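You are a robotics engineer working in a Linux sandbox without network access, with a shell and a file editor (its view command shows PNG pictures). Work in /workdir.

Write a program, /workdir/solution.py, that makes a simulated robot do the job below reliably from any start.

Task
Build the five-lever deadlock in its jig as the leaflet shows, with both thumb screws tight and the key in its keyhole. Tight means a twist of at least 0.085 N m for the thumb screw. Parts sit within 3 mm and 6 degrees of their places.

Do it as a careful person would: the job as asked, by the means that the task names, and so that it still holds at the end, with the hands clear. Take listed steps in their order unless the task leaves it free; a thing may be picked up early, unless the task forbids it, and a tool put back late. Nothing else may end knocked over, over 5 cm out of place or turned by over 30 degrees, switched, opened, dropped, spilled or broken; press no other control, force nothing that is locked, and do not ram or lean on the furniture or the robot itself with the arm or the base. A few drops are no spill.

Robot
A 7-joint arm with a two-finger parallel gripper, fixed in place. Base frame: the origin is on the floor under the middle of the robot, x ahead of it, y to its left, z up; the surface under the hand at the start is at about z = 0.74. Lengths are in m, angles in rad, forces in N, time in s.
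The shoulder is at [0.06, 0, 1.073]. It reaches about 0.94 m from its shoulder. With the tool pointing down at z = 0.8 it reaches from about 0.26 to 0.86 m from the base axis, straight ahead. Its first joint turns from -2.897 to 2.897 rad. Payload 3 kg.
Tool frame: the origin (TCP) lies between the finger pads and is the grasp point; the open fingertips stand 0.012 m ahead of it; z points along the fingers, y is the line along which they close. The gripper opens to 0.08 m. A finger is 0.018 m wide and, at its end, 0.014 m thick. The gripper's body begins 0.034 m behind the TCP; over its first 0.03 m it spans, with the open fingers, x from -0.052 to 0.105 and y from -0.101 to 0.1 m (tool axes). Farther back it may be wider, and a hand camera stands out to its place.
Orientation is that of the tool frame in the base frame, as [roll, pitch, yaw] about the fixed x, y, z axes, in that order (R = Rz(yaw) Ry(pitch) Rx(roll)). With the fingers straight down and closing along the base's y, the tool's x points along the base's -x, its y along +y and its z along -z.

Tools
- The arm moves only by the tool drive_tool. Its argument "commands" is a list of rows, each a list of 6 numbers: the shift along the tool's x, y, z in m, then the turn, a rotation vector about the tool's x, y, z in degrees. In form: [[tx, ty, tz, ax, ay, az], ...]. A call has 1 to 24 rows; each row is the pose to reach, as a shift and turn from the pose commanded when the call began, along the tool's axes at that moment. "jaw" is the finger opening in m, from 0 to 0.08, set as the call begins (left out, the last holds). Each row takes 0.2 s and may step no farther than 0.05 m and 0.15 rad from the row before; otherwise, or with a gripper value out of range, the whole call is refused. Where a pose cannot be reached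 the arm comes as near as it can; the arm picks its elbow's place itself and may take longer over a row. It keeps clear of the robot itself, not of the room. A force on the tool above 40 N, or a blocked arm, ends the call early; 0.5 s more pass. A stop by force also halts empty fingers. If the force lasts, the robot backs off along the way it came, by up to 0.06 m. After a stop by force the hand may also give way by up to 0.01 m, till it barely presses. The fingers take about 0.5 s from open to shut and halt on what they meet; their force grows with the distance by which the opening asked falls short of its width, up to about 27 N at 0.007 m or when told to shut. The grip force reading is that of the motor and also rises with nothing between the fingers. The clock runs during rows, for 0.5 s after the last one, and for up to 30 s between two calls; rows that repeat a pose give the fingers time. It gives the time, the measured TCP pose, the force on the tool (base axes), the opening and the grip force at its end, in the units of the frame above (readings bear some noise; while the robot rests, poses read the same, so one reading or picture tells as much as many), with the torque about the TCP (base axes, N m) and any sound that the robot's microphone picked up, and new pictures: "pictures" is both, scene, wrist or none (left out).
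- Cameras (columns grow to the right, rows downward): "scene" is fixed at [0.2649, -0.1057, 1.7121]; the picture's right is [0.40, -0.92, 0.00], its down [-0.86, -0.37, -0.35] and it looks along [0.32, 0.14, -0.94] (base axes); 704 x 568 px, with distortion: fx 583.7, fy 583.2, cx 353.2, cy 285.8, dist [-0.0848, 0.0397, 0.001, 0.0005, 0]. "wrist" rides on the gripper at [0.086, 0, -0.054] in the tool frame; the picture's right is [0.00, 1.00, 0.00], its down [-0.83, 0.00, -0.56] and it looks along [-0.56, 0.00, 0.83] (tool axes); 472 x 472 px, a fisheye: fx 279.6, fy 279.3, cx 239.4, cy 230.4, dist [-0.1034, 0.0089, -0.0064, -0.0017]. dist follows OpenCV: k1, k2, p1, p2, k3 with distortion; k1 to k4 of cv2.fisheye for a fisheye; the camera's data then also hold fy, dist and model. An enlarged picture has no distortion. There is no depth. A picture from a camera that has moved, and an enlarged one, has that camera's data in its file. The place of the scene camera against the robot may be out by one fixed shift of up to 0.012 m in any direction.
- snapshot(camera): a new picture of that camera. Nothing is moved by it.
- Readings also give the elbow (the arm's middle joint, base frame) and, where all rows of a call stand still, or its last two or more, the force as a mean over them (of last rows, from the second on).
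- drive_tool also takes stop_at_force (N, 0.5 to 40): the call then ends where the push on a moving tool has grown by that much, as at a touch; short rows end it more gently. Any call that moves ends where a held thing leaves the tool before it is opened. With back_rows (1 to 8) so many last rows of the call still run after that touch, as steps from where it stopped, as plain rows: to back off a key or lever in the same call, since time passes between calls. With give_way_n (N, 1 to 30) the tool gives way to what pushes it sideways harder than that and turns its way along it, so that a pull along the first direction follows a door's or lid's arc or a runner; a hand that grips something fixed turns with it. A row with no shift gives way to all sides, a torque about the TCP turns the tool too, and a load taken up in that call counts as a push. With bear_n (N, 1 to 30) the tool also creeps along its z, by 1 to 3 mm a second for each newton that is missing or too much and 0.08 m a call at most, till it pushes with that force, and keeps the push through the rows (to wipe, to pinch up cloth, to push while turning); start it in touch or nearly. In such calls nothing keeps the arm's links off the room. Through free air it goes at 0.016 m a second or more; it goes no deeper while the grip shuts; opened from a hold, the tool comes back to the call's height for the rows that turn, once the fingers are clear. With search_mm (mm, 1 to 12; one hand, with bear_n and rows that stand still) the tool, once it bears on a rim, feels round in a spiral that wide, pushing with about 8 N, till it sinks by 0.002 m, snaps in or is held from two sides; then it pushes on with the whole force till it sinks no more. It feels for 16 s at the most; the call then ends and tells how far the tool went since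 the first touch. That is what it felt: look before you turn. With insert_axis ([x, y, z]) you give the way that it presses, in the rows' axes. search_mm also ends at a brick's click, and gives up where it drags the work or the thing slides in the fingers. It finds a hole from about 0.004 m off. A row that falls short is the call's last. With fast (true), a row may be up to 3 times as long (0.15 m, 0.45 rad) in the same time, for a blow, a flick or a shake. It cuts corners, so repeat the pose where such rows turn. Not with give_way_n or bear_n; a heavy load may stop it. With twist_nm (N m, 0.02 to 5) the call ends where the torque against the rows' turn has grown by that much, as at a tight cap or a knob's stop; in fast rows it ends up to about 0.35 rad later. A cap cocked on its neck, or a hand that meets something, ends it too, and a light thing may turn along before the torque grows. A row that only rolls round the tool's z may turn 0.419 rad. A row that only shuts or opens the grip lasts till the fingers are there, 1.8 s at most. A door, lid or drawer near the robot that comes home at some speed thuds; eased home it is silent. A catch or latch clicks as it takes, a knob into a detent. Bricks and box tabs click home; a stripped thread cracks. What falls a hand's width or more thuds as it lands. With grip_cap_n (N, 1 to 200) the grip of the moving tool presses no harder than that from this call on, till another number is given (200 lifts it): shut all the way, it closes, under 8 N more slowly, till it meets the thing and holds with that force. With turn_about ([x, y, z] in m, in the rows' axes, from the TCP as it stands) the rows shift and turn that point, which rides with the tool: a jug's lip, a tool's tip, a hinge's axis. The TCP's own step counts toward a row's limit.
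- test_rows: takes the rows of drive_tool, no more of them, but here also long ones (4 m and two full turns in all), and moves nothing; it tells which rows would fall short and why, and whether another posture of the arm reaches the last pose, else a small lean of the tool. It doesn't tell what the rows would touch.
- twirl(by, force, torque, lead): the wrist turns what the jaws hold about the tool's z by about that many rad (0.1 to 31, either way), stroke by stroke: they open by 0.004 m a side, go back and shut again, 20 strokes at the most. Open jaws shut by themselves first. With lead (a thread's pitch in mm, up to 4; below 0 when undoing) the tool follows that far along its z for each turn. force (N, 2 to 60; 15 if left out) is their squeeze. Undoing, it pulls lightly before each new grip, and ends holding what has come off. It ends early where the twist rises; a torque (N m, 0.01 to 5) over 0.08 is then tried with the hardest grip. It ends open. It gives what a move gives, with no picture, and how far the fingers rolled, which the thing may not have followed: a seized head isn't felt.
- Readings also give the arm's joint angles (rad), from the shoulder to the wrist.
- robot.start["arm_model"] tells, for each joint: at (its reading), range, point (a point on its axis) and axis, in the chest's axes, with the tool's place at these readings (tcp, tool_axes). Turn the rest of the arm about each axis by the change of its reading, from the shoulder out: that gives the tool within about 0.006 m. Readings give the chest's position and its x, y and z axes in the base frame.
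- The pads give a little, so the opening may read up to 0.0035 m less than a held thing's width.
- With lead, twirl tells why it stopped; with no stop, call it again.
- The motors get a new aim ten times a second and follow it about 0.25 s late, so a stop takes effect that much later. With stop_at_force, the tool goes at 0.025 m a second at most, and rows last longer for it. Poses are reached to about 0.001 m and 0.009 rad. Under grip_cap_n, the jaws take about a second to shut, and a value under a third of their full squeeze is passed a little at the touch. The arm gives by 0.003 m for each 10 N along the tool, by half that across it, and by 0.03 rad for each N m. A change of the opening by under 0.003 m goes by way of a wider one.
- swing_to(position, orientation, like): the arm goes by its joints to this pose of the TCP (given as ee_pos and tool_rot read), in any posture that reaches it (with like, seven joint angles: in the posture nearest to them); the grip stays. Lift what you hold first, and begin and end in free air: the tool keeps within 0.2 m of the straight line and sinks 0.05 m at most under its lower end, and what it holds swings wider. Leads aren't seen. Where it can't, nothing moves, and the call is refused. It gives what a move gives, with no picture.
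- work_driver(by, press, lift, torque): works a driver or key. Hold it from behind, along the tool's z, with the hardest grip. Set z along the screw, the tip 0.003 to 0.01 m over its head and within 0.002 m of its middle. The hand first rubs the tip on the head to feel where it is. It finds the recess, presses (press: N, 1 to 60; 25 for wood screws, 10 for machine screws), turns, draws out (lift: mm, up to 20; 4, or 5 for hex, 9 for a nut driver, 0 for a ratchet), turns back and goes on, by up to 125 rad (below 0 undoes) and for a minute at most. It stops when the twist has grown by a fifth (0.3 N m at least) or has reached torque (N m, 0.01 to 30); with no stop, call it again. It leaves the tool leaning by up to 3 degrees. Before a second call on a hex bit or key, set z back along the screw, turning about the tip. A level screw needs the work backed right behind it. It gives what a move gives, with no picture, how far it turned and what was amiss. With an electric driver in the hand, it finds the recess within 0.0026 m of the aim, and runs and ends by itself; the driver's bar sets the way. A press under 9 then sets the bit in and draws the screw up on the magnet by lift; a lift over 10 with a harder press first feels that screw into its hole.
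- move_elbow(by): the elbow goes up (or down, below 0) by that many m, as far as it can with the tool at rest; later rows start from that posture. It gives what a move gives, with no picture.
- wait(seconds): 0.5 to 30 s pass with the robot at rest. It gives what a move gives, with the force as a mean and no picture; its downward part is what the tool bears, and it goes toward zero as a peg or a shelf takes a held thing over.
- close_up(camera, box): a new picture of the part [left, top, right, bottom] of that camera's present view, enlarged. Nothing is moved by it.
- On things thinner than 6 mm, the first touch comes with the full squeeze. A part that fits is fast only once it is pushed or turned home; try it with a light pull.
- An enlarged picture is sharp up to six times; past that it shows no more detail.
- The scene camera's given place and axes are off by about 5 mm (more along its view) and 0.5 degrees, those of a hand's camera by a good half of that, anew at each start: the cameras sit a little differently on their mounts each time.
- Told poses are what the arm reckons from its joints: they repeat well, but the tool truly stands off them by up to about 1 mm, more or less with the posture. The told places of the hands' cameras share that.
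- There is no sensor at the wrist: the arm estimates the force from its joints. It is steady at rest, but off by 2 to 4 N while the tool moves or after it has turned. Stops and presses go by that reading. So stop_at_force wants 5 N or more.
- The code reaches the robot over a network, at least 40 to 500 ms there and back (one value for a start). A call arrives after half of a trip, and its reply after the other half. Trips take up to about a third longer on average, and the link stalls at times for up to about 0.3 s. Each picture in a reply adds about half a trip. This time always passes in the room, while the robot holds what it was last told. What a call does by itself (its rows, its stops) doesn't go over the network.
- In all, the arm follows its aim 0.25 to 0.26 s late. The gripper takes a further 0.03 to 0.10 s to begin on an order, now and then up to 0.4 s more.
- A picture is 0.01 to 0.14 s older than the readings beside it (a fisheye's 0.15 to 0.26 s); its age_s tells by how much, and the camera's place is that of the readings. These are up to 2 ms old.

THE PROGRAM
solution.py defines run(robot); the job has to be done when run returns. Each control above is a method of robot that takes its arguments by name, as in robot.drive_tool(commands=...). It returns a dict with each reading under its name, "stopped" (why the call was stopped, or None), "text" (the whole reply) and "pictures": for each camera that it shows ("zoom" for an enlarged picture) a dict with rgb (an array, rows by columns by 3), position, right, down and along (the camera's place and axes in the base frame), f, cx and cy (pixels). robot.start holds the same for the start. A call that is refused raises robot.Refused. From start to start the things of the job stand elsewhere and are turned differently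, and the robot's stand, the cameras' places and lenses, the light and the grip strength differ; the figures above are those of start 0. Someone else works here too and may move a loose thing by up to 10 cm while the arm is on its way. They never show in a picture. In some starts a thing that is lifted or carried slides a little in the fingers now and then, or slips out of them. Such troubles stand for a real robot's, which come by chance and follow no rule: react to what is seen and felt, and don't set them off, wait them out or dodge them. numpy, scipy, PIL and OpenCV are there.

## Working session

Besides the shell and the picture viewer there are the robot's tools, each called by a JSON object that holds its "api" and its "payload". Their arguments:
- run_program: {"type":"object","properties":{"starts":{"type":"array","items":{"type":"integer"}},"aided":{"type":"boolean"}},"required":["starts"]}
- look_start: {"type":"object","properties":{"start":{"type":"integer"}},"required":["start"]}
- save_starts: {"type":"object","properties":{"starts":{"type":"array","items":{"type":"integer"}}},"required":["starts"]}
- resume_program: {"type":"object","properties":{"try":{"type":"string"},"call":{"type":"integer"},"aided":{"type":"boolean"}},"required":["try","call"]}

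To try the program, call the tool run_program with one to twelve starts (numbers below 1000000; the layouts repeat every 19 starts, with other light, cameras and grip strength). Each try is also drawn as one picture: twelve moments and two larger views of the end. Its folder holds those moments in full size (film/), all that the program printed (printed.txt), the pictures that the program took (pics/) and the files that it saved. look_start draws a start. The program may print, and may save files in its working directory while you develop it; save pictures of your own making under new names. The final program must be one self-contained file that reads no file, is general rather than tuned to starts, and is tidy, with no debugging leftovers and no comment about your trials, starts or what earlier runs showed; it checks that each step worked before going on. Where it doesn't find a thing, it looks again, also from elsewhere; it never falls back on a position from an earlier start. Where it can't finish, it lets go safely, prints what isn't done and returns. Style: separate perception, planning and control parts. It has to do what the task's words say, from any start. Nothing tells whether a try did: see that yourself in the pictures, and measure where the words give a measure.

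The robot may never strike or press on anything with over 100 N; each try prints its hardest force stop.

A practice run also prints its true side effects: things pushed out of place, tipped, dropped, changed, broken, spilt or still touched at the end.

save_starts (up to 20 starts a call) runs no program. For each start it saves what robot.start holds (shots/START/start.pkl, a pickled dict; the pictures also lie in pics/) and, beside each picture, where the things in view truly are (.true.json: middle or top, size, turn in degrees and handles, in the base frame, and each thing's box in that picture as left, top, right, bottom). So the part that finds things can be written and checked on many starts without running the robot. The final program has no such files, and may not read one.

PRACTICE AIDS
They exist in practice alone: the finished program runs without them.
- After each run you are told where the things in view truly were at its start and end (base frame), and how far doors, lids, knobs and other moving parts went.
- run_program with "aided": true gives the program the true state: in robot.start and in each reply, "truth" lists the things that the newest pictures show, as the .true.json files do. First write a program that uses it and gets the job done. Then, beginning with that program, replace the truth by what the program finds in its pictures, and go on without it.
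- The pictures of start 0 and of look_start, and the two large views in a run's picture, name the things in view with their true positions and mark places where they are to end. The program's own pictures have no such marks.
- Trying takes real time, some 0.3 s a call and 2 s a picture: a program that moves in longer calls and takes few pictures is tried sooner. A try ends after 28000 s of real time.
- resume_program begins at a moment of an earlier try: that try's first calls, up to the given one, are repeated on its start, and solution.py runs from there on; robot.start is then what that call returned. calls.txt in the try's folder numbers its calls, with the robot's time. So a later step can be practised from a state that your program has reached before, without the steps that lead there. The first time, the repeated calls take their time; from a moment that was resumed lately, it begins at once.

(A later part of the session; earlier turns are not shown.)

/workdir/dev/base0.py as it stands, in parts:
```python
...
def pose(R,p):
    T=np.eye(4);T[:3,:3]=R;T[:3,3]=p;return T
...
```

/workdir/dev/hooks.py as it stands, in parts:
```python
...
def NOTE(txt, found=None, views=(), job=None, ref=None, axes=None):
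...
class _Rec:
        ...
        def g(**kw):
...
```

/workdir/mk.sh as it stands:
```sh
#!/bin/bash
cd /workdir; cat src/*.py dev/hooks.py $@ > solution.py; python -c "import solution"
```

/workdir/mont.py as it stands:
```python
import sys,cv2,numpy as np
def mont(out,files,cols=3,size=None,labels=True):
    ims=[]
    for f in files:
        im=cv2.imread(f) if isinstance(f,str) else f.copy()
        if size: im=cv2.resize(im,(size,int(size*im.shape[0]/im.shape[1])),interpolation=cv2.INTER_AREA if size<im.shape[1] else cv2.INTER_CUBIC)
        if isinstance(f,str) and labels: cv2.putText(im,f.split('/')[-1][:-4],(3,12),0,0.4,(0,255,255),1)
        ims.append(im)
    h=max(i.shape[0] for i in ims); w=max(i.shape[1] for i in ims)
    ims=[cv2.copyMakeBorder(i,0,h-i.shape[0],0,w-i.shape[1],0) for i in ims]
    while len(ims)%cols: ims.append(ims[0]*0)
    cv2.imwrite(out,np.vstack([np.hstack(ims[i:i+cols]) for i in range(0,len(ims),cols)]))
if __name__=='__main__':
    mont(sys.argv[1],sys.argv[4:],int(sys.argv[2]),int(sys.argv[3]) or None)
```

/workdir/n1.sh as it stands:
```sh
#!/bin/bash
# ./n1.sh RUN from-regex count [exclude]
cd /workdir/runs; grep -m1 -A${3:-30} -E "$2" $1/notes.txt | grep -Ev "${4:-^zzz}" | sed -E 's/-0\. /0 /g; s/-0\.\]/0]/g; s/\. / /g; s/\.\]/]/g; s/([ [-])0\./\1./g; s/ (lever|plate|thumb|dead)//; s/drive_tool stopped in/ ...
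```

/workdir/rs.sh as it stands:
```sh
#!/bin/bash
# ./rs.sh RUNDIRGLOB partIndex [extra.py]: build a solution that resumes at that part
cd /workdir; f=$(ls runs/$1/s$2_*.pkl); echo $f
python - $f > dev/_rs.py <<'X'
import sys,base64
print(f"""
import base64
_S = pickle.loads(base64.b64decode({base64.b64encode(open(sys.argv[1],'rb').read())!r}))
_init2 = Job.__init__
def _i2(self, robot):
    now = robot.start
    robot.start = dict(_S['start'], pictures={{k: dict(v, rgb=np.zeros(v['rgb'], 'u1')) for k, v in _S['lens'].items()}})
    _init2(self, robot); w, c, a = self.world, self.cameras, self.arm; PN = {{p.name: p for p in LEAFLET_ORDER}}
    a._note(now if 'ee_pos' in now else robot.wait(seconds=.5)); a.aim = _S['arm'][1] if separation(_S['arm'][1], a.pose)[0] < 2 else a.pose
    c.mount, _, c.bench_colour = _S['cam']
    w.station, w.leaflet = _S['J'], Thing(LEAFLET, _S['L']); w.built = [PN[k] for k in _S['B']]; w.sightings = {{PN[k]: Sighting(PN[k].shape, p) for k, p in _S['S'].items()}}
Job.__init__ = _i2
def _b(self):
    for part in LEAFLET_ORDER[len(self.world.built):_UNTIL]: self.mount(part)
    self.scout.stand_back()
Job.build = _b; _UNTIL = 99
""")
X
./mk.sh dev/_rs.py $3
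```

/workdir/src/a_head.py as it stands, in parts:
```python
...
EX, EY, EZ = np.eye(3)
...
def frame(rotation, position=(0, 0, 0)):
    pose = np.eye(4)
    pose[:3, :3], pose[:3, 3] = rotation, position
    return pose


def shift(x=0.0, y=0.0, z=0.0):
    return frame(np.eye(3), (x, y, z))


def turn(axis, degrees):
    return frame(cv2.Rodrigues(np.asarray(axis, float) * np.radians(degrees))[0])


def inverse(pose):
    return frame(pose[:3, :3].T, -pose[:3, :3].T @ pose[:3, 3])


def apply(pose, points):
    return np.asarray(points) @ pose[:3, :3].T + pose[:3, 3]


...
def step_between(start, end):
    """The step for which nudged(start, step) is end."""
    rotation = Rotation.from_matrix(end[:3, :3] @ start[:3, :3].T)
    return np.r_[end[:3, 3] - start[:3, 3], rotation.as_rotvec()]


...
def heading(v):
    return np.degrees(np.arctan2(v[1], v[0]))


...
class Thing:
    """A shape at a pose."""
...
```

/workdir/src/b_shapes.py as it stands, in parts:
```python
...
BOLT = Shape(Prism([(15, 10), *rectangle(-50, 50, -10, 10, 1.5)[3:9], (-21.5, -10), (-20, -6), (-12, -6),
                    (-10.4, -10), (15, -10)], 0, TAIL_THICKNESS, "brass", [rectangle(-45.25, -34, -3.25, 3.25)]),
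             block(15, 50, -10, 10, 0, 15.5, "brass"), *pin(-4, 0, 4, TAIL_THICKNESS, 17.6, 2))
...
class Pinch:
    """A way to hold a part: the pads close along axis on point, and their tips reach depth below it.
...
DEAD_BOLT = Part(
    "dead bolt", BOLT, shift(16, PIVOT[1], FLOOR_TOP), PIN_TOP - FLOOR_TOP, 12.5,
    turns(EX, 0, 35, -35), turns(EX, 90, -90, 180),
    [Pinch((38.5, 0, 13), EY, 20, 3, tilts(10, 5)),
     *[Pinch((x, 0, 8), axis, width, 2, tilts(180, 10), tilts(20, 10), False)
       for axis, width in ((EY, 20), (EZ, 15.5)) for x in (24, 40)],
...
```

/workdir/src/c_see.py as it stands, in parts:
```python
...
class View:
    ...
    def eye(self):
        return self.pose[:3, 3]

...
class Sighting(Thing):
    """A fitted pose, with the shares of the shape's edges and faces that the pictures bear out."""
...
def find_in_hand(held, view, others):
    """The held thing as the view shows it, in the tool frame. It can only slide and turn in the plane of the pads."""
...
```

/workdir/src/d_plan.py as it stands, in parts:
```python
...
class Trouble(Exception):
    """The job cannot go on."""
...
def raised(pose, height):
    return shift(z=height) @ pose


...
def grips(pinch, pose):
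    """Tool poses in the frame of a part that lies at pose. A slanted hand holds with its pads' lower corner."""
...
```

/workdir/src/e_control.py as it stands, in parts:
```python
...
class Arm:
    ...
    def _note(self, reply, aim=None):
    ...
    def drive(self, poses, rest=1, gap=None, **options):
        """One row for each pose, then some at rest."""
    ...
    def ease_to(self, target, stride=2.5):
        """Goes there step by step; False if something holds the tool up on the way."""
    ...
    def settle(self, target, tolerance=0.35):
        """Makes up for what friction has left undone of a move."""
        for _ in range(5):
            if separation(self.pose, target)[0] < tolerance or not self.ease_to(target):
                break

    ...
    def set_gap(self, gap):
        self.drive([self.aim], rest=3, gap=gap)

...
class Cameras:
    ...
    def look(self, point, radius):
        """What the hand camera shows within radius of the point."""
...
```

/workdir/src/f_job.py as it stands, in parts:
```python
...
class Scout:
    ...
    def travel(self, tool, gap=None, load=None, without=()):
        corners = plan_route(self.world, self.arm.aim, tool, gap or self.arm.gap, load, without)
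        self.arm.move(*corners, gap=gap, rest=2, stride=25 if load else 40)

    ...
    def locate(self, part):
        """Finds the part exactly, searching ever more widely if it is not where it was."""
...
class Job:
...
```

View /workdir/pics/a.png

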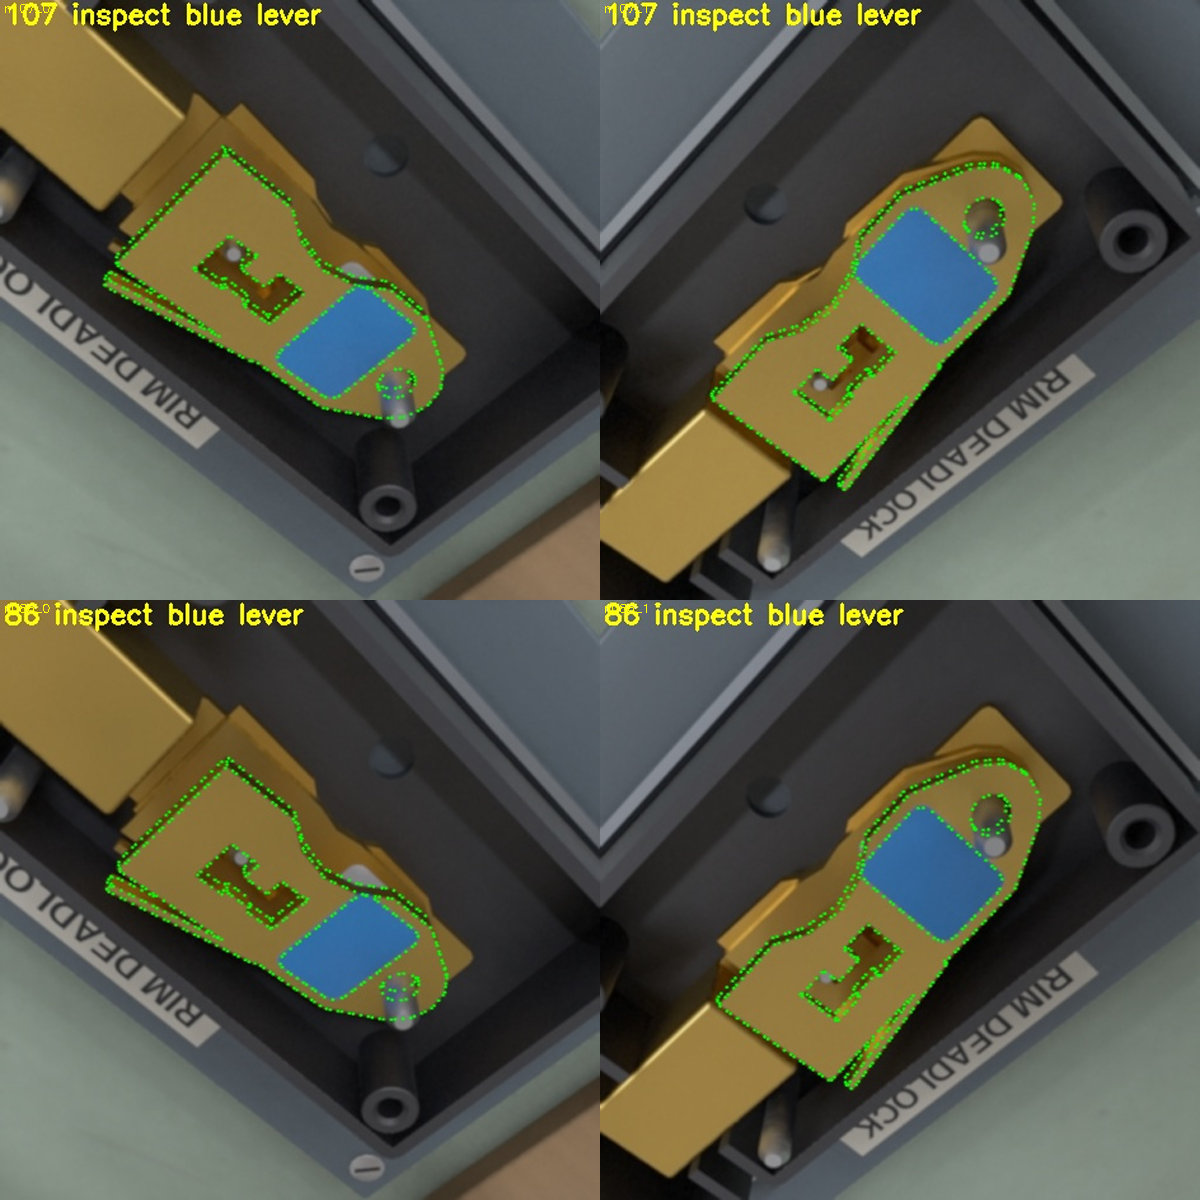

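```bash
cd /workdir && ./n1.sh 022_start54 "seat thumb screw 1" 30 "hover"; echo; ./n1.sh 022_start1 "seat thumb screw 1" 8; echo;  ./n1.sh 022_start46 "PLAN cover" 24 hover; python mont.py pics/a.png 3 450 runs/022_start48/n112_0.jpg runs/022_start48/n113_0.jpg $(ls runs/022_start54/n*_0.jpg | tail -1) $(ls runs/022_start1/n*_0.jpg | tail -1) $(ls runs/022_start46/n*_0.jpg | tail -1) $(ls runs/022_start56/n*_0.jpg | tail -1)
```

```text
210 c773 seat screw 1 e0.68 f0.90 d[.6 .4 -1][0 0 .1]
211 c777 inspect screw 2 e0.75 f0.99 [-100.2 -27.6 -14.2] y43.6 t0.7
212 c777 PLAN screw 2 to [40 -21 12] p0 cost6 o14 f1.1 t0/0 y63/30
214 c790 gripped err[.2 .1 .4][.1 .1 .3] F[3.5 .3 -3.4] gap 13.0
215 c792 in hand screw 2 e0.53 f0.85 d[-.1 -.2 -.9][.1 .3 0]
216 c794 in hand screw 2 e0.54 f0.84 d[.1 0 0][.1 .1 0]
217 c795 base e0.60 f0.84 d[1.8 -.5 .2][0 0 .5]
218 c804 above err[.5 -.1 11.9][0 .3 .1] F[2.6 .5 -2.2] gap 13.0
219 c810 down 1.7 False err[-.1 .7 1.8][0 -.1 .1] F[3.7 .6 -1.9] gap 13.0
220 c811 in hand screw 2 e0.76 f1.00 d[.4 -.1 -.2][.1 .2 0]
221 c817 inspect screw 2 e0.64 f0.92 [41.3 -22.7 43.6] y44.0 t179.6
222 c817 PLAN screw 2 to [42 -107 -3] p4 cost61 o14 f6.4 t45/45 y26/134
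224 c826 MISHAP the fingers cannot get at the screw 2
225 c833 inspect screw 2 e0.64 f0.92 [41.2 -22.7 43.4] y44.0 t179.7
226 c833 PLAN screw 2 to [42 -107 -3] p4 cost65 o14 f6.6 t45/45 y198/134
228 c847 gripped err[-.3 .1 -.1][0 0 -.3] F[3 -.4 -3.2] gap 12.7
229 c849 in hand screw 2 e0.65 f0.86 d[.3 -.1 -.6][.3 .4 -.3]
230 c866 inspect screw 2 e0.73 f0.93 [43.3 -106.1 -4.2] y133.1 t89.4
231 c866 PLAN screw 2 to [40 -21 12] p3 cost29 o14 f8.0 t19/70 y133/150
233 c879 gripped err[.5 .2 .1][-.2 -.1 0] F[2.6 .5 -3.8] gap 12.7
234 c881 in hand screw 2 e0.80 f1.00 d[-1.7 .2 7.6][.2 14.3 -.1]
235 c884 in hand screw 2 e0.92 f1.00 d[-.9 0 -.2][0 -2.4 0]
236 c885 base e0.85 f0.93 d[-.6 1.1 -.2][-.4 0 .3]
237 c889 above err[-.3 .1 12.1][.1 .1 -.2] F[4.4 .6 -3.2] gap 12.7
238 c897 down 1.6 True err[-.4 -.2 4.3][.3 .1 .4] F[5.1 1.1 2.6] gap 12.7
239 c899 in hand screw 2 e0.88 f1.00 d[.1 0 1][0 2.4 0]
240 c906 inspect screw 2 e0.72 f0.77 [68.1 -13 22.5] y43.0 t179.1

159 c579 seat screw 1 e0.66 f0.89 d[1.1 .4 -.2][0 0 -.5]
160 c581 inspect screw 2 e0.76 f1.00 [231.7 238.2 -11.6] y47.0 t1.0
161 c581 PLAN screw 2 to [40 -21 12] p1 cost14 o14 f0.8 t25/25 y29/30
162 c581 MISHAP there is no free way for the hand
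163 c584 inspect screw 2 e0.77 f0.99 [231.4 238 -11.6] y49.0 t1.0
164 c584 MISHAP the hand cannot get at the screw 2
165 c587 inspect screw 2 e0.77 f0.99 [231.3 238.1 -11.4] y49.6 t0.9
166 c587 MISHAP the hand cannot get at the screw 2
167 c590 inspect screw 2 e0.76 f0.99 [231.4 238.1 -11.2] y49.5 t0.8

170 c586 PLAN cover to [156 51 8] p18 cost29 o9 f0.0 t30/30 y-89/181
172 c599 gripped err[-.1 -.4 -.3][.1 0 .1] F[.4 1.2 -.8] gap 59.4
173 c601 in hand cover e0.86 f0.98 d[.1 -.2 .1][-.3 0 -.2]
174 c601 MISHAP the cover sits too awkwardly in the fingers
175 c616 inspect cover e0.74 f0.94 [-177.5 95.1 8.2] y-.8 t0.2
176 c616 PLAN cover to [156 51 8] p18 cost29 o5 f2.3 t21/21 y90/1
178 c633 gripped err[-1 -.7 .4][0 -.3 -.2] F[-2 1.2 2.2] gap 58.9
179 c635 in hand cover e0.74 f0.91 d[-.8 .3 0][-.3 -.5 -.4]
180 c636 STOPPED  row 5: the held thing left the tool F[-.4, 1.7, -3.3]
181 c636 MISHAP stopped in row 5: the held thing left the tool
182 c642 inspect cover e0.09 f0.64 [-131.5 133.6 3.7] y-11.4 t7.0
183 c646 around cover e0.62 f0.92 [-148 131.7 4.7] y-19.0 t18.6
184 c650 inspect cover e0.63 f0.95 [-147.2 131.5 3.6] y-18.9 t17.7
185 c650 MISHAP the hand cannot get at the cover
186 c655 inspect cover e0.56 f0.92 [-147.2 131.4 3.7] y-18.9 t17.7
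187 c655 MISHAP the hand cannot get at the cover
188 c660 inspect cover e0.56 f0.93 [-147.3 131.3 3.7] y-18.9 t17.7
189 c660 MISHAP the hand cannot get at the cover
190 c665 inspect cover e0.56 f0.93 [-147.3 131.5 3.7] y-18.9 t17.7
191 c665 MISHAP the hand cannot get at the cover
192 c670 inspect cover e0.58 f0.93 [-147.4 131.5 3.8] y-18.9 t17.7
193 c670 MISHAP the hand cannot get at the cover
194 c675 inspect cover e0.56 f0.93 [-147.5 131.3 3.7] y-19.0 t17.7
```

View /workdir/pics/a.png

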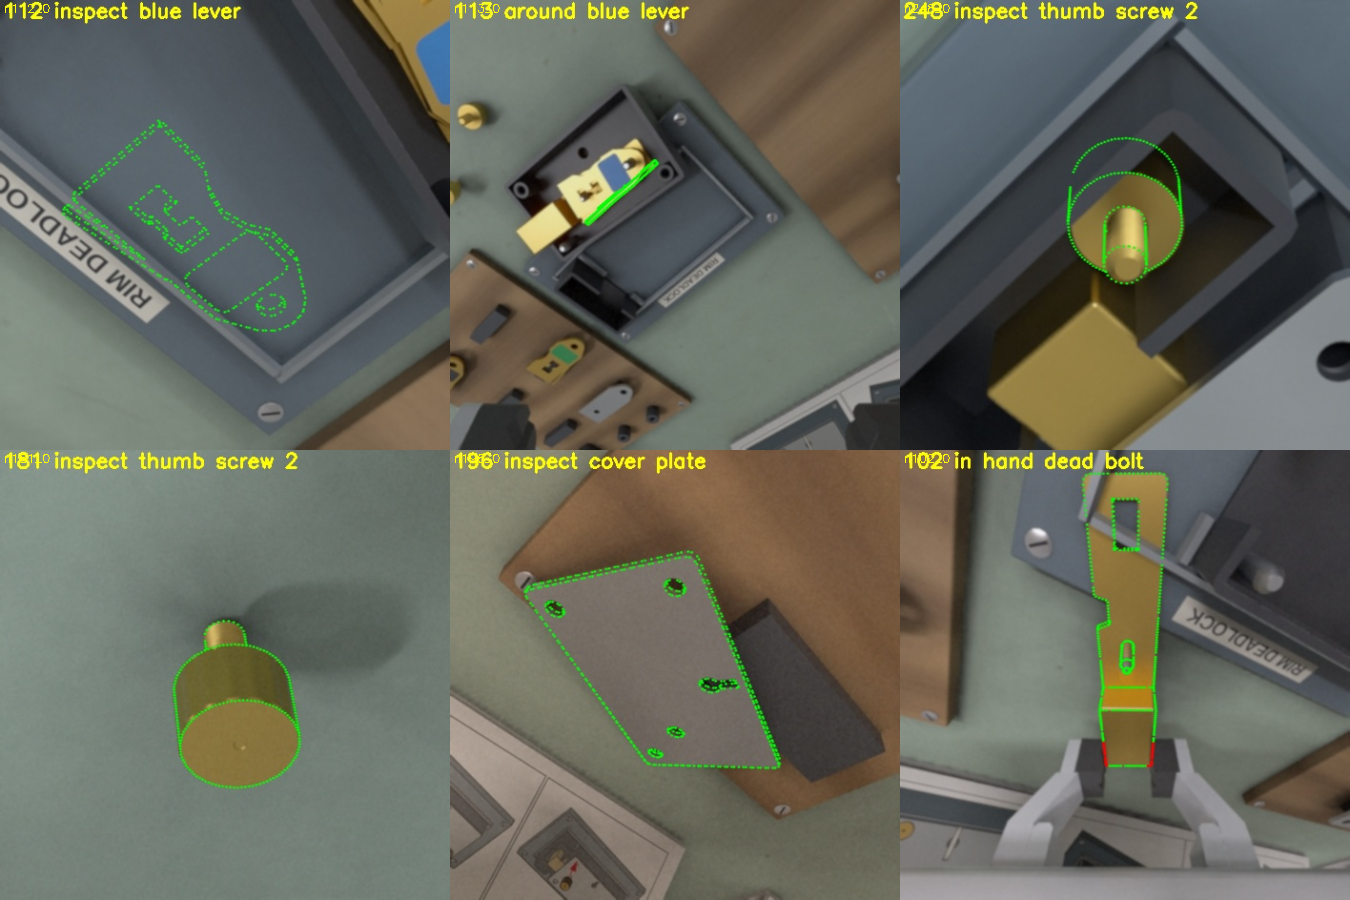

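```bash
cd /workdir && R=runs/022_start54; python mont.py pics/a.png 4 340 $R/n211_0.jpg $R/n215_0.jpg $R/n230_0.jpg $R/n230_1.jpg $R/n232_0.jpg $R/n234_0.jpg $R/n236_0.jpg $R/n239_0.jpg; grep -h waggle runs/022_start56/notes.txt | awk 'NR<8||NR%4==0' | cut -c1-130;  grep -h waggle runs/022_start52/notes.txt | cut -c1-130 | head
```

```text
33 c89 waggle [52.6 64.8 -0.3] y117 p0.1 err[0.8 -0.4 -3.8][-0.2 0.2 -0.2] F[3.7 4.4 -5.8] gap 19.2
35 c92 waggle [52.7 64.9 -0.] y117 p1.2 err[0.1 -0.3 -3.8][-0.1 0.2 -0.1] F[2.6 4.7 -6.3] gap 19.2
43 c118 waggle [52.6 65. -0.4] y116 p0.1 err[0.1 -0.6 -3.7][0.2 0.3 0.] F[-0.7 2. -8.7] gap 19.2
45 c121 waggle [52.5 65.4 -0.1] y117 p0.9 err[0. -0.4 -3.6][-0.1 0. -0.1] F[1. 0.9 -9.4] gap 19.2
53 c147 waggle [53. 65.4 -0.4] y117 p0.0 err[-0.1 -0.2 -3.][-0.2 0.2 -0.2] F[1.4 2.2 -6.9] gap 19.2
62 c175 waggle [52.9 64.9 -0.3] y117 p-0.2 err[1.1 -1.4 -2.3][-0.3 0.3 -0.] F[4.4 -2.7 -0.3] gap 3.4
64 c178 waggle [52.4 65.5 -0.] y117 p1.7 err[1.8 -1.8 -2.6][-0.1 -0. 0.1] F[4.3 -5.1 0.1] gap 3.4
66 c181 waggle [52.7 65.1 -0.1] y117 p1.7 err[1.2 -1.6 -2.3][-0.2 -0.2 0.1] F[4.7 -2.2 -2.] gap 3.4
86 c243 waggle [53.1 65. -0.4] y117 p-0.0 err[0.4 -1.9 -2.2][-0.3 0. -0.] F[2.6 -2.4 -1.3] gap 3.4
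101 c281 waggle [52.9 65.2 0.2] y117 p-0.4 err[0. 0.2 -3.3][-0.4 0.2 -0.2] F[-1.3 -0.6 -6.5] gap 19.2
21 c53 waggle [17. 17.7 -1.3] y-115 p0.5 err[-0.5 0.3 -1.1][-0.1 -0.2 -0.4] F[1.1 -1.5 -4.3] gap 19.5
37 c102 waggle [16.2 18.1 -1.2] y-117 p0.1 err[-0.7 -0.7 -1.8][-0.1 0.1 -0.1] F[0.7 -1.6 -3.7] gap 19.5
45 c131 waggle [16. 17.4 -1.4] y-118 p-0.2 err[0.1 0.8 -0.9][0.2 -0.1 -0.1] F[3.5 1.7 -1.1] gap 19.5
55 c164 waggle [15.6 17.2 -1.2] y-118 p0.0 err[-0.1 0.2 -0.8][-0.1 -0.2 -0.1] F[4.5 -0.1 -0.2] gap 19.5
64 c190 waggle [15.9 17.6 -1.4] y-120 p0.0 err[1.4 1.1 -0.4][0.1 -0.1 -0.3] F[5.7 -0.1 3.3] gap 3.6
66 c193 waggle [15.8 18.5 -1.2] y-119 p0.5 err[1.1 0.8 -0.6][-0.2 -0.3 -0.5] F[4.9 -3.2 4.6] gap 3.6
74 c220 waggle [15.6 17.6 -1.5] y-120 p0.2 err[0.4 0.3 -0.8][-0.2 -0. -0.1] F[0.6 2.1 -8.] gap 19.5
83 c251 waggle [16.7 18.3 -1.2] y-120 p-0.4 err[0.3 0.4 -0.5][0.1 0.1 0.] F[2. 0. -1.9] gap 19.5
92 c277 waggle [16.2 17.6 -2.3] y-120 p0.0 err[-0. 0.2 -1.4][-0.1 0.1 -0.2] F[0.8 1.6 -4.9] gap 19.5
```

View /workdir/pics/a.png

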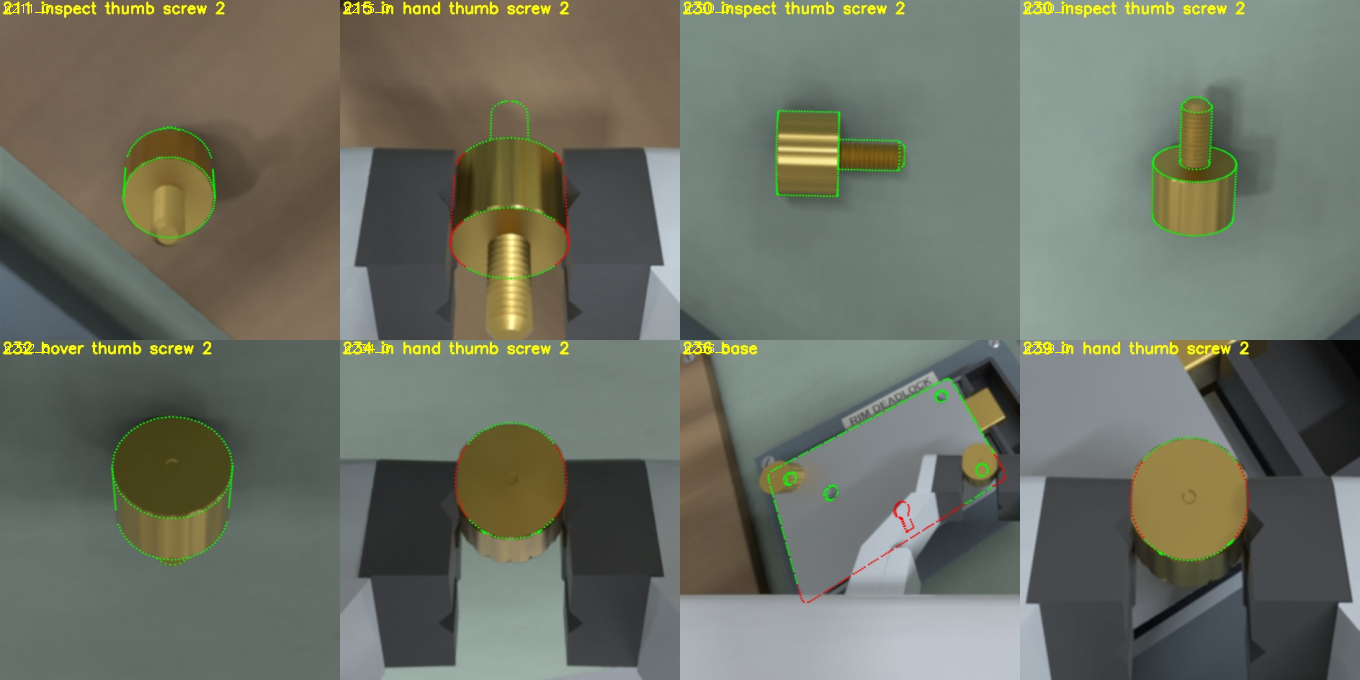

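```bash
cd /workdir && cat > dev/x5.py <<'E'


def _x(self, part):
    arm, w, f = self.arm, self.world, self.fitter; J = w.station
    self.scout.locate(DEAD_BOLT); seen = w.sightings[DEAD_BOLT]
    pinch = Pinch((38, 0, 8), EY, 20, 2 if abs(apply(inverse(J) @ seen.pose, (40, 0, 0))[1]) < 50 else 7)
    grip = min(grips(pinch, seen.pose), key=lambda g: g[0, 0])
    tool = seen.pose @ grip
    self.scout.travel(raised(tool, 25), gap=30); arm.ease_to(tool, 5); arm.settle(tool); F0 = arm.force; arm.set_gap(0)
    B = seen.pose; T0 = arm.pose; held = inverse(T0) @ B
    def say(t, pic=False):
        s = f"{t} F{(arm.force - F0) @ B[:3,:3]} tcp{apply(inverse(B), arm.pose[:3,3]) - apply(inverse(B), T0[:3,3])} g{arm.gap:.1f}"
        if pic:
            v = self.cameras.look(apply(arm.pose @ held, BOLT.middle), 60); o = find_in_hand(Thing(BOLT, held), v, ()); P = v.tool @ o.pose
            s += f" bolt{np.degrees(step_between(np.eye(4), inverse(B) @ P)[3:])} head{apply(inverse(B) @ P, (40,0,0))} e{o.edges:.2f}"
            NOTE(t, Sighting(BOLT, P), [v], self)
        print(s)
    piv = B @ shift(-45)
    def at(p, y=0): return piv @ turn(EZ, y) @ turn(EY, -p) @ inverse(piv) @ T0
    def go(T):
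        arm.drive([T], rest=2); arm.aim = T
    try:
        for y in (2, 4, 6, 8, 4, 0, -2, -4, -6, -8, -10, -13, -16, -14):
            go(at(0, y)); say(f"yaw {y}", y in (8, -16))
        y = heading((inverse(B) @ arm.pose @ held)[:3, 0]); go(at(0, y)); p = 0
        for k in range(24):
            Fz = -(arm.force - F0)[2]
            if Fz > 35: break
            p += 2 if Fz < 24 else .8
            go(at(p, y)); say(f"pitch {p:.1f}", k % 3 == 2)
        for d in (1, -1, 2, -2): go(at(p, y + d)); say(f"wag {d}", d == -2)
    except Mishap as e: print(e); say('end', True)
    raise Trouble('x')
Job.mount = _x
Job.give_up = Job.report = lambda *a: None
E
./rs.sh 022_start56 01 dev/x5.py
```

```text
runs/022_start56/s01_68.pkl
```

{"api": "resume_program", "payload": {"try": "022_start56", "call": 68}}

```text
start 56: the program ran to its end; ended at 152 s after 29 calls; force stops 1, the hardest at 43 N; side effects: dl bolt is still touched; picture: runs/023_start56/film.png
truly, at the start (base frame, m): lock case middle [0.476, 0.014, 0.753], turned -37.0 degrees; bolt keep middle [0.45, -0.086, 0.75], turned -8.0 degrees; dead bolt middle [0.67, -0.071, 0.758], turned 28.0 degrees; red lever middle [0.628, -0.249, 0.759], turned -90.0 degrees; white lever middle [0.563, -0.174, 0.759], turned -87.0 degrees; blue lever middle [0.69, -0.249, 0.759], turned -90.0 degrees; black lever middle [0.566, -0.249, 0.759], turned -90.0 degrees; green lever middle [0.625, -0.165, 0.759], turned -75.0 degrees; spacer plate middle [0.685, -0.17, 0.759], turned -94.0 degrees; cover plate middle [0.698, 0.163, 0.759], turned -88.0 degrees; lever key middle [0.736, -0.257, 0.784], turned -90.0 degrees; thumb screw middle [0.583, 0.05, 0.761], turned -180.0 degrees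; thumb screw middle [0.654, 0.076, 0.758], turned 151.0 degrees; rivet middle [0.576, 0.295, 0.765], turned -90.0 degrees; rivet middle [0.624, 0.295, 0.765], turned -90.0 degrees; locking bar middle [0.576, 0.343, 0.76], turned -90.0 degrees
truly, at the end (base frame, m): lock case middle [0.607, -0.018, 0.763], turned -90.0 degrees; dead bolt middle [0.672, -0.072, 0.758], turned 26.0 degrees; red lever middle [0.628, -0.249, 0.759], turned -90.0 degrees; white lever middle [0.563, -0.174, 0.759], turned -87.0 degrees; blue lever middle [0.69, -0.249, 0.759], turned -90.0 degrees; black lever middle [0.566, -0.249, 0.759], turned -90.0 degrees; green lever middle [0.625, -0.165, 0.759], turned -75.0 degrees; spacer plate middle [0.685, -0.17, 0.759], turned -94.0 degrees; cover plate middle [0.698, 0.163, 0.759], turned -88.0 degrees; lever key middle [0.736, -0.257, 0.784], turned -90.0 degrees; thumb screw middle [0.654, 0.076, 0.758], turned 151.0 degrees; deadlock leaflet middle [0.914, 0.017, 0.873], turned -93.0 degrees; rivet middle [0.624, 0.295, 0.765], turned -90.0 degrees; face cap middle [0.496, -0.364, 0.753], turned -90.0 degrees; rivet middle [0.576, 0.295, 0.765], turned -90.0 degrees; detent ring middle [0.426, -0.352, 0.752], turned -90.0 degrees
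yaw 2 F[ 6.1 -7.   1.3] tcp[-0.  -0.1  0.1] g19.7
yaw 4 F[  4.8 -12.   -0.6] tcp[-0.2  0.1  0.1] g20.0
yaw 6 F[  6.1 -16.   -0.9] tcp[-0.3  0.6  0.2] g20.6
yaw 8 F[  9.8 -23.5  -0.6] tcp[-0.5  0.9  0.2] g21.1 bolt[ 1.9 -1.1  0.3] head[40.8  0.7  1.4] e0.60
yaw 4 F[ 3.8 -9.2 -0.8] tcp[-0.5  1.3  0.2] g20.0
yaw 0 F[-1.5  1.2  4.1] tcp[-0.1  1.1  0.3] g19.6
yaw -2 F[-4.   7.7  4.8] tcp[-0.   0.8  0.3] g19.7
yaw -4 F[-2.9 13.2  3.9] tcp[-0.1  0.4  0.2] g20.1
yaw -6 F[-6.2 18.4  7.2] tcp[-0.1  0.   0.1] g20.6
yaw -8 F[-5.2 21.   3.2] tcp[-0.5 -0.7 -0.1] g21.1
yaw -10 F[-5.4 26.3  6.1] tcp[-0.6 -1.2 -0.1] g21.6
yaw -13 F[-4.4 31.5  7.7] tcp[-1.  -1.6  0.2] g22.6
stopped in row 3: the force on the tool passed its limit at 43 N (the readings are from after the stop); the commanded pose is now the measured one
end F[-2.9  2.   3. ] tcp[-1.2 -2.1  0.2] g22.7 bolt[ 1.9 17.4 -8.7] head[46.3 -2.8  0.3] e0.21
sim 152 s, cpu 2 s, 29 calls
```

```bash
cd /workdir && sed -i 's/for y in (2, 4, 6, 8, 4, 0, -2, -4, -6, -8, -10, -13, -16, -14):/for y in ():/; s/for d in (1, -1, 2, -2): go/for d in (1, -1, 1, -2): go/' dev/x5.py && ./rs.sh 022_start56 01 dev/x5.py
```

```text
runs/022_start56/s01_68.pkl
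```

{"api": "resume_program", "payload": {"try": "022_start56", "call": 68}}

```text
start 56: the program ran to its end; ended at 150 s after 29 calls; force stops 1, the hardest at 42 N; side effects: dl bolt is still touched; picture: runs/024_start56/film.png
truly, at the start (base frame, m): lock case middle [0.476, 0.014, 0.753], turned -37.0 degrees; bolt keep middle [0.45, -0.086, 0.75], turned -8.0 degrees; dead bolt middle [0.67, -0.071, 0.758], turned 28.0 degrees; red lever middle [0.628, -0.249, 0.759], turned -90.0 degrees; white lever middle [0.563, -0.174, 0.759], turned -87.0 degrees; blue lever middle [0.69, -0.249, 0.759], turned -90.0 degrees; black lever middle [0.566, -0.249, 0.759], turned -90.0 degrees; green lever middle [0.625, -0.165, 0.759], turned -75.0 degrees; spacer plate middle [0.685, -0.17, 0.759], turned -94.0 degrees; cover plate middle [0.698, 0.163, 0.759], turned -88.0 degrees; lever key middle [0.736, -0.257, 0.784], turned -90.0 degrees; thumb screw middle [0.583, 0.05, 0.761], turned -180.0 degrees; thumb screw middle [0.654, 0.076, 0.758], turned 151.0 degrees; rivet middle [0.576, 0.295, 0.765], turned -90.0 degrees; rivet middle [0.624, 0.295, 0.765], turned -90.0 degrees; locking bar middle [0.576, 0.343, 0.76], turned -90.0 degrees
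truly, at the end (base frame, m): lock case middle [0.607, -0.018, 0.763], turned -90.0 degrees; dead bolt middle [0.671, -0.071, 0.758], turned 28.0 degrees; red lever middle [0.628, -0.249, 0.759], turned -90.0 degrees; white lever middle [0.563, -0.174, 0.759], turned -87.0 degrees; blue lever middle [0.69, -0.249, 0.759], turned -90.0 degrees; black lever middle [0.566, -0.249, 0.759], turned -90.0 degrees; green lever middle [0.625, -0.165, 0.759], turned -75.0 degrees; spacer plate middle [0.685, -0.17, 0.759], turned -94.0 degrees; cover plate middle [0.698, 0.163, 0.759], turned -88.0 degrees; lever key middle [0.736, -0.257, 0.784], turned -90.0 degrees; thumb screw middle [0.654, 0.076, 0.758], turned 151.0 degrees; deadlock leaflet middle [0.914, 0.017, 0.873], turned -93.0 degrees; rivet middle [0.624, 0.295, 0.765], turned -90.0 degrees; rivet middle [0.576, 0.295, 0.765], turned -90.0 degrees; face cap middle [0.496, -0.364, 0.753], turned -90.0 degrees; detent ring middle [0.426, -0.352, 0.752], turned -90.0 degrees
pitch 2.0 F[ 5.9 -4.4 -6.5] tcp[ 0.  -0.1  0.2] g19.7
pitch 4.0 F[ 10.   -6.5 -12.5] tcp[-0.2 -0.2  0.4] g19.7
pitch 6.0 F[  8.4  -7.7 -16.5] tcp[-0.5 -0.2  0.6] g19.6 bolt[ 1.2 -1.6 -0.3] head[40.4 -0.4  1.7] e0.61
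pitch 8.0 F[ 13.6  -9.2 -23.2] tcp[-0.5 -0.3  0.9] g19.7
pitch 10.0 F[ 16.5 -11.1 -28.1] tcp[-0.9 -0.2  1.3] g19.6
pitch 10.8 F[ 17.  -10.  -29.2] tcp[-1.  -0.2  1.4] g19.6 bolt[ 1.2 -1.5 -0.1] head[40.7 -0.3  1.6] e0.58
pitch 11.6 F[ 19.8 -10.1 -32.3] tcp[-1.2 -0.1  1.6] g19.6
stopped in row 2: the force on the tool passed its limit at 42 N (the readings are from after the stop); the commanded pose is now the measured one
end F[ 2.3 -4.2 -5.1] tcp[-1.3  0.   1.8] g19.6 bolt[ 1.2 -1.5  0.1] head[40.6 -0.   1.6] e0.56
sim 150 s, cpu 1 s, 29 calls
```

```bash
cd /workdir && python - <<'E'
s=open('dev/x5.py').read()
i=s.index("        for y in ():");j=s.index("    except Mishap as e")
s=s[:i]+'''        for way, n in (((1,0,0),4), ((0,-.8,0),4), ((1,0,0),4), ((0,0,1),3)):
            way = B[:3,:3] @ np.array(way, float); d = 4*way
            for k in range(n):
                for _ in range(4):
                    d = d + np.clip(.3*(33*way + (arm.force - F0)), -5, 5)
                    y = heading(apply(inverse(B @ shift(-38)), arm.pose[:3,3]))
                    go(frame(at(0, y)[:3,:3], arm.pose[:3,3] + d))
                T = arm.aim; arm._note(arm.robot.wait(seconds=15)); arm.aim = T
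                say(f"{way @ B[:3,:3]}", k == n-1)
            go(frame(arm.aim[:3,:3], arm.pose[:3,3])); say('rest')
'''+s[j:]
open('dev/x6.py','w').write(s)
E
./rs.sh 022_start56 01 dev/x6.py
```

```text
runs/022_start56/s01_68.pkl
```

{"api": "resume_program", "payload": {"try": "022_start56", "call": 68}}

```text
start 56: the program ran to its end; ended at 323 s after 63 calls; force stops 0; side effects: none; picture: runs/025_start56/film.png
truly, at the start (base frame, m): lock case middle [0.476, 0.014, 0.753], turned -37.0 degrees; bolt keep middle [0.45, -0.086, 0.75], turned -8.0 degrees; dead bolt middle [0.67, -0.071, 0.758], turned 28.0 degrees; red lever middle [0.628, -0.249, 0.759], turned -90.0 degrees; white lever middle [0.563, -0.174, 0.759], turned -87.0 degrees; blue lever middle [0.69, -0.249, 0.759], turned -90.0 degrees; black lever middle [0.566, -0.249, 0.759], turned -90.0 degrees; green lever middle [0.625, -0.165, 0.759], turned -75.0 degrees; spacer plate middle [0.685, -0.17, 0.759], turned -94.0 degrees; cover plate middle [0.698, 0.163, 0.759], turned -88.0 degrees; lever key middle [0.736, -0.257, 0.784], turned -90.0 degrees; thumb screw middle [0.583, 0.05, 0.761], turned -180.0 degrees; thumb screw middle [0.654, 0.076, 0.758], turned 151.0 degrees; rivet middle [0.576, 0.295, 0.765], turned -90.0 degrees; rivet middle [0.624, 0.295, 0.765], turned -90.0 degrees; locking bar middle [0.576, 0.343, 0.76], turned -90.0 degrees
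truly, at the end (base frame, m): lock case middle [0.607, -0.018, 0.763], turned -90.0 degrees; dead bolt middle [0.677, -0.081, 0.759], turned 11.0 degrees; red lever middle [0.628, -0.249, 0.759], turned -90.0 degrees; white lever middle [0.563, -0.174, 0.759], turned -87.0 degrees; blue lever middle [0.69, -0.249, 0.759], turned -90.0 degrees; black lever middle [0.566, -0.249, 0.759], turned -90.0 degrees; green lever middle [0.625, -0.165, 0.759], turned -75.0 degrees; spacer plate middle [0.685, -0.17, 0.759], turned -94.0 degrees; cover plate middle [0.698, 0.163, 0.759], turned -88.0 degrees; lever key middle [0.736, -0.257, 0.784], turned -90.0 degrees; thumb screw middle [0.654, 0.076, 0.758], turned 151.0 degrees; deadlock leaflet middle [0.914, 0.017, 0.873], turned -93.0 degrees; rivet middle [0.624, 0.295, 0.765], turned -90.0 degrees; face cap middle [0.496, -0.364, 0.753], turned -90.0 degrees; rivet middle [0.576, 0.295, 0.765], turned -90.0 degrees; detent ring middle [0.426, -0.352, 0.752], turned -90.0 degrees
[ 1. -0.  0.] F[-27.8  -2.4   1.3] tcp[ 1.3 -0.9  0.2] g19.6
[ 1. -0.  0.] F[-31.5  -0.9   0.1] tcp[ 2.5 -1.5  0.3] g19.6
[ 1. -0.  0.] F[-28.9  -0.1   0. ] tcp[ 3.7 -1.7  0.5] g19.6
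[ 1. -0.  0.] F[-29.3  -2.7  -1.6] tcp[ 4.6 -1.8  0.5] g19.6 bolt[ 1.1 -1.4 -1.4] head[42.3 -1.9  1.8] e0.59
rest F[ 1.6 -3.1  0.2] tcp[ 4.6 -1.7  0.5] g19.6
[ 0.  -0.8 -0. ] F[ 0.9 19.2 -2. ] tcp[ 4.5 -6.2  0.3] g19.7
[ 0.  -0.8 -0. ] F[-2.3 22.  17.8] tcp[  5.7 -13.3   9.7] g20.0
[ 0.  -0.8 -0. ] F[ 3.8 19.8 -4.3] tcp[  4.7 -18.3  11.5] g19.2
[ 0.  -0.8 -0. ] F[-0.2 19.5 -1.3] tcp[  3.7 -24.2  11.9] g19.2 bolt[  1.6  -1.9 -16.2] head[ 40.  -23.    2.6] e0.60
rest F[2.2 1.3 0.1] tcp[  3.7 -24.1  11.9] g19.2
[ 1. -0.  0.] F[-0.4  0.5 -0.6] tcp[ 28.4 -23.6  13.8] g0.0
stopped in row 1: the held thing left the tool; the commanded pose is now the measured one
end F[-0.1 -0.  -0.1] tcp[ 28.8 -22.6  13.6] g0.0 bolt[ -3.2 -24.  -16.8] head[ 75.2 -31.3  14. ] e0.20
sim 323 s, cpu 2 s, 63 calls
```

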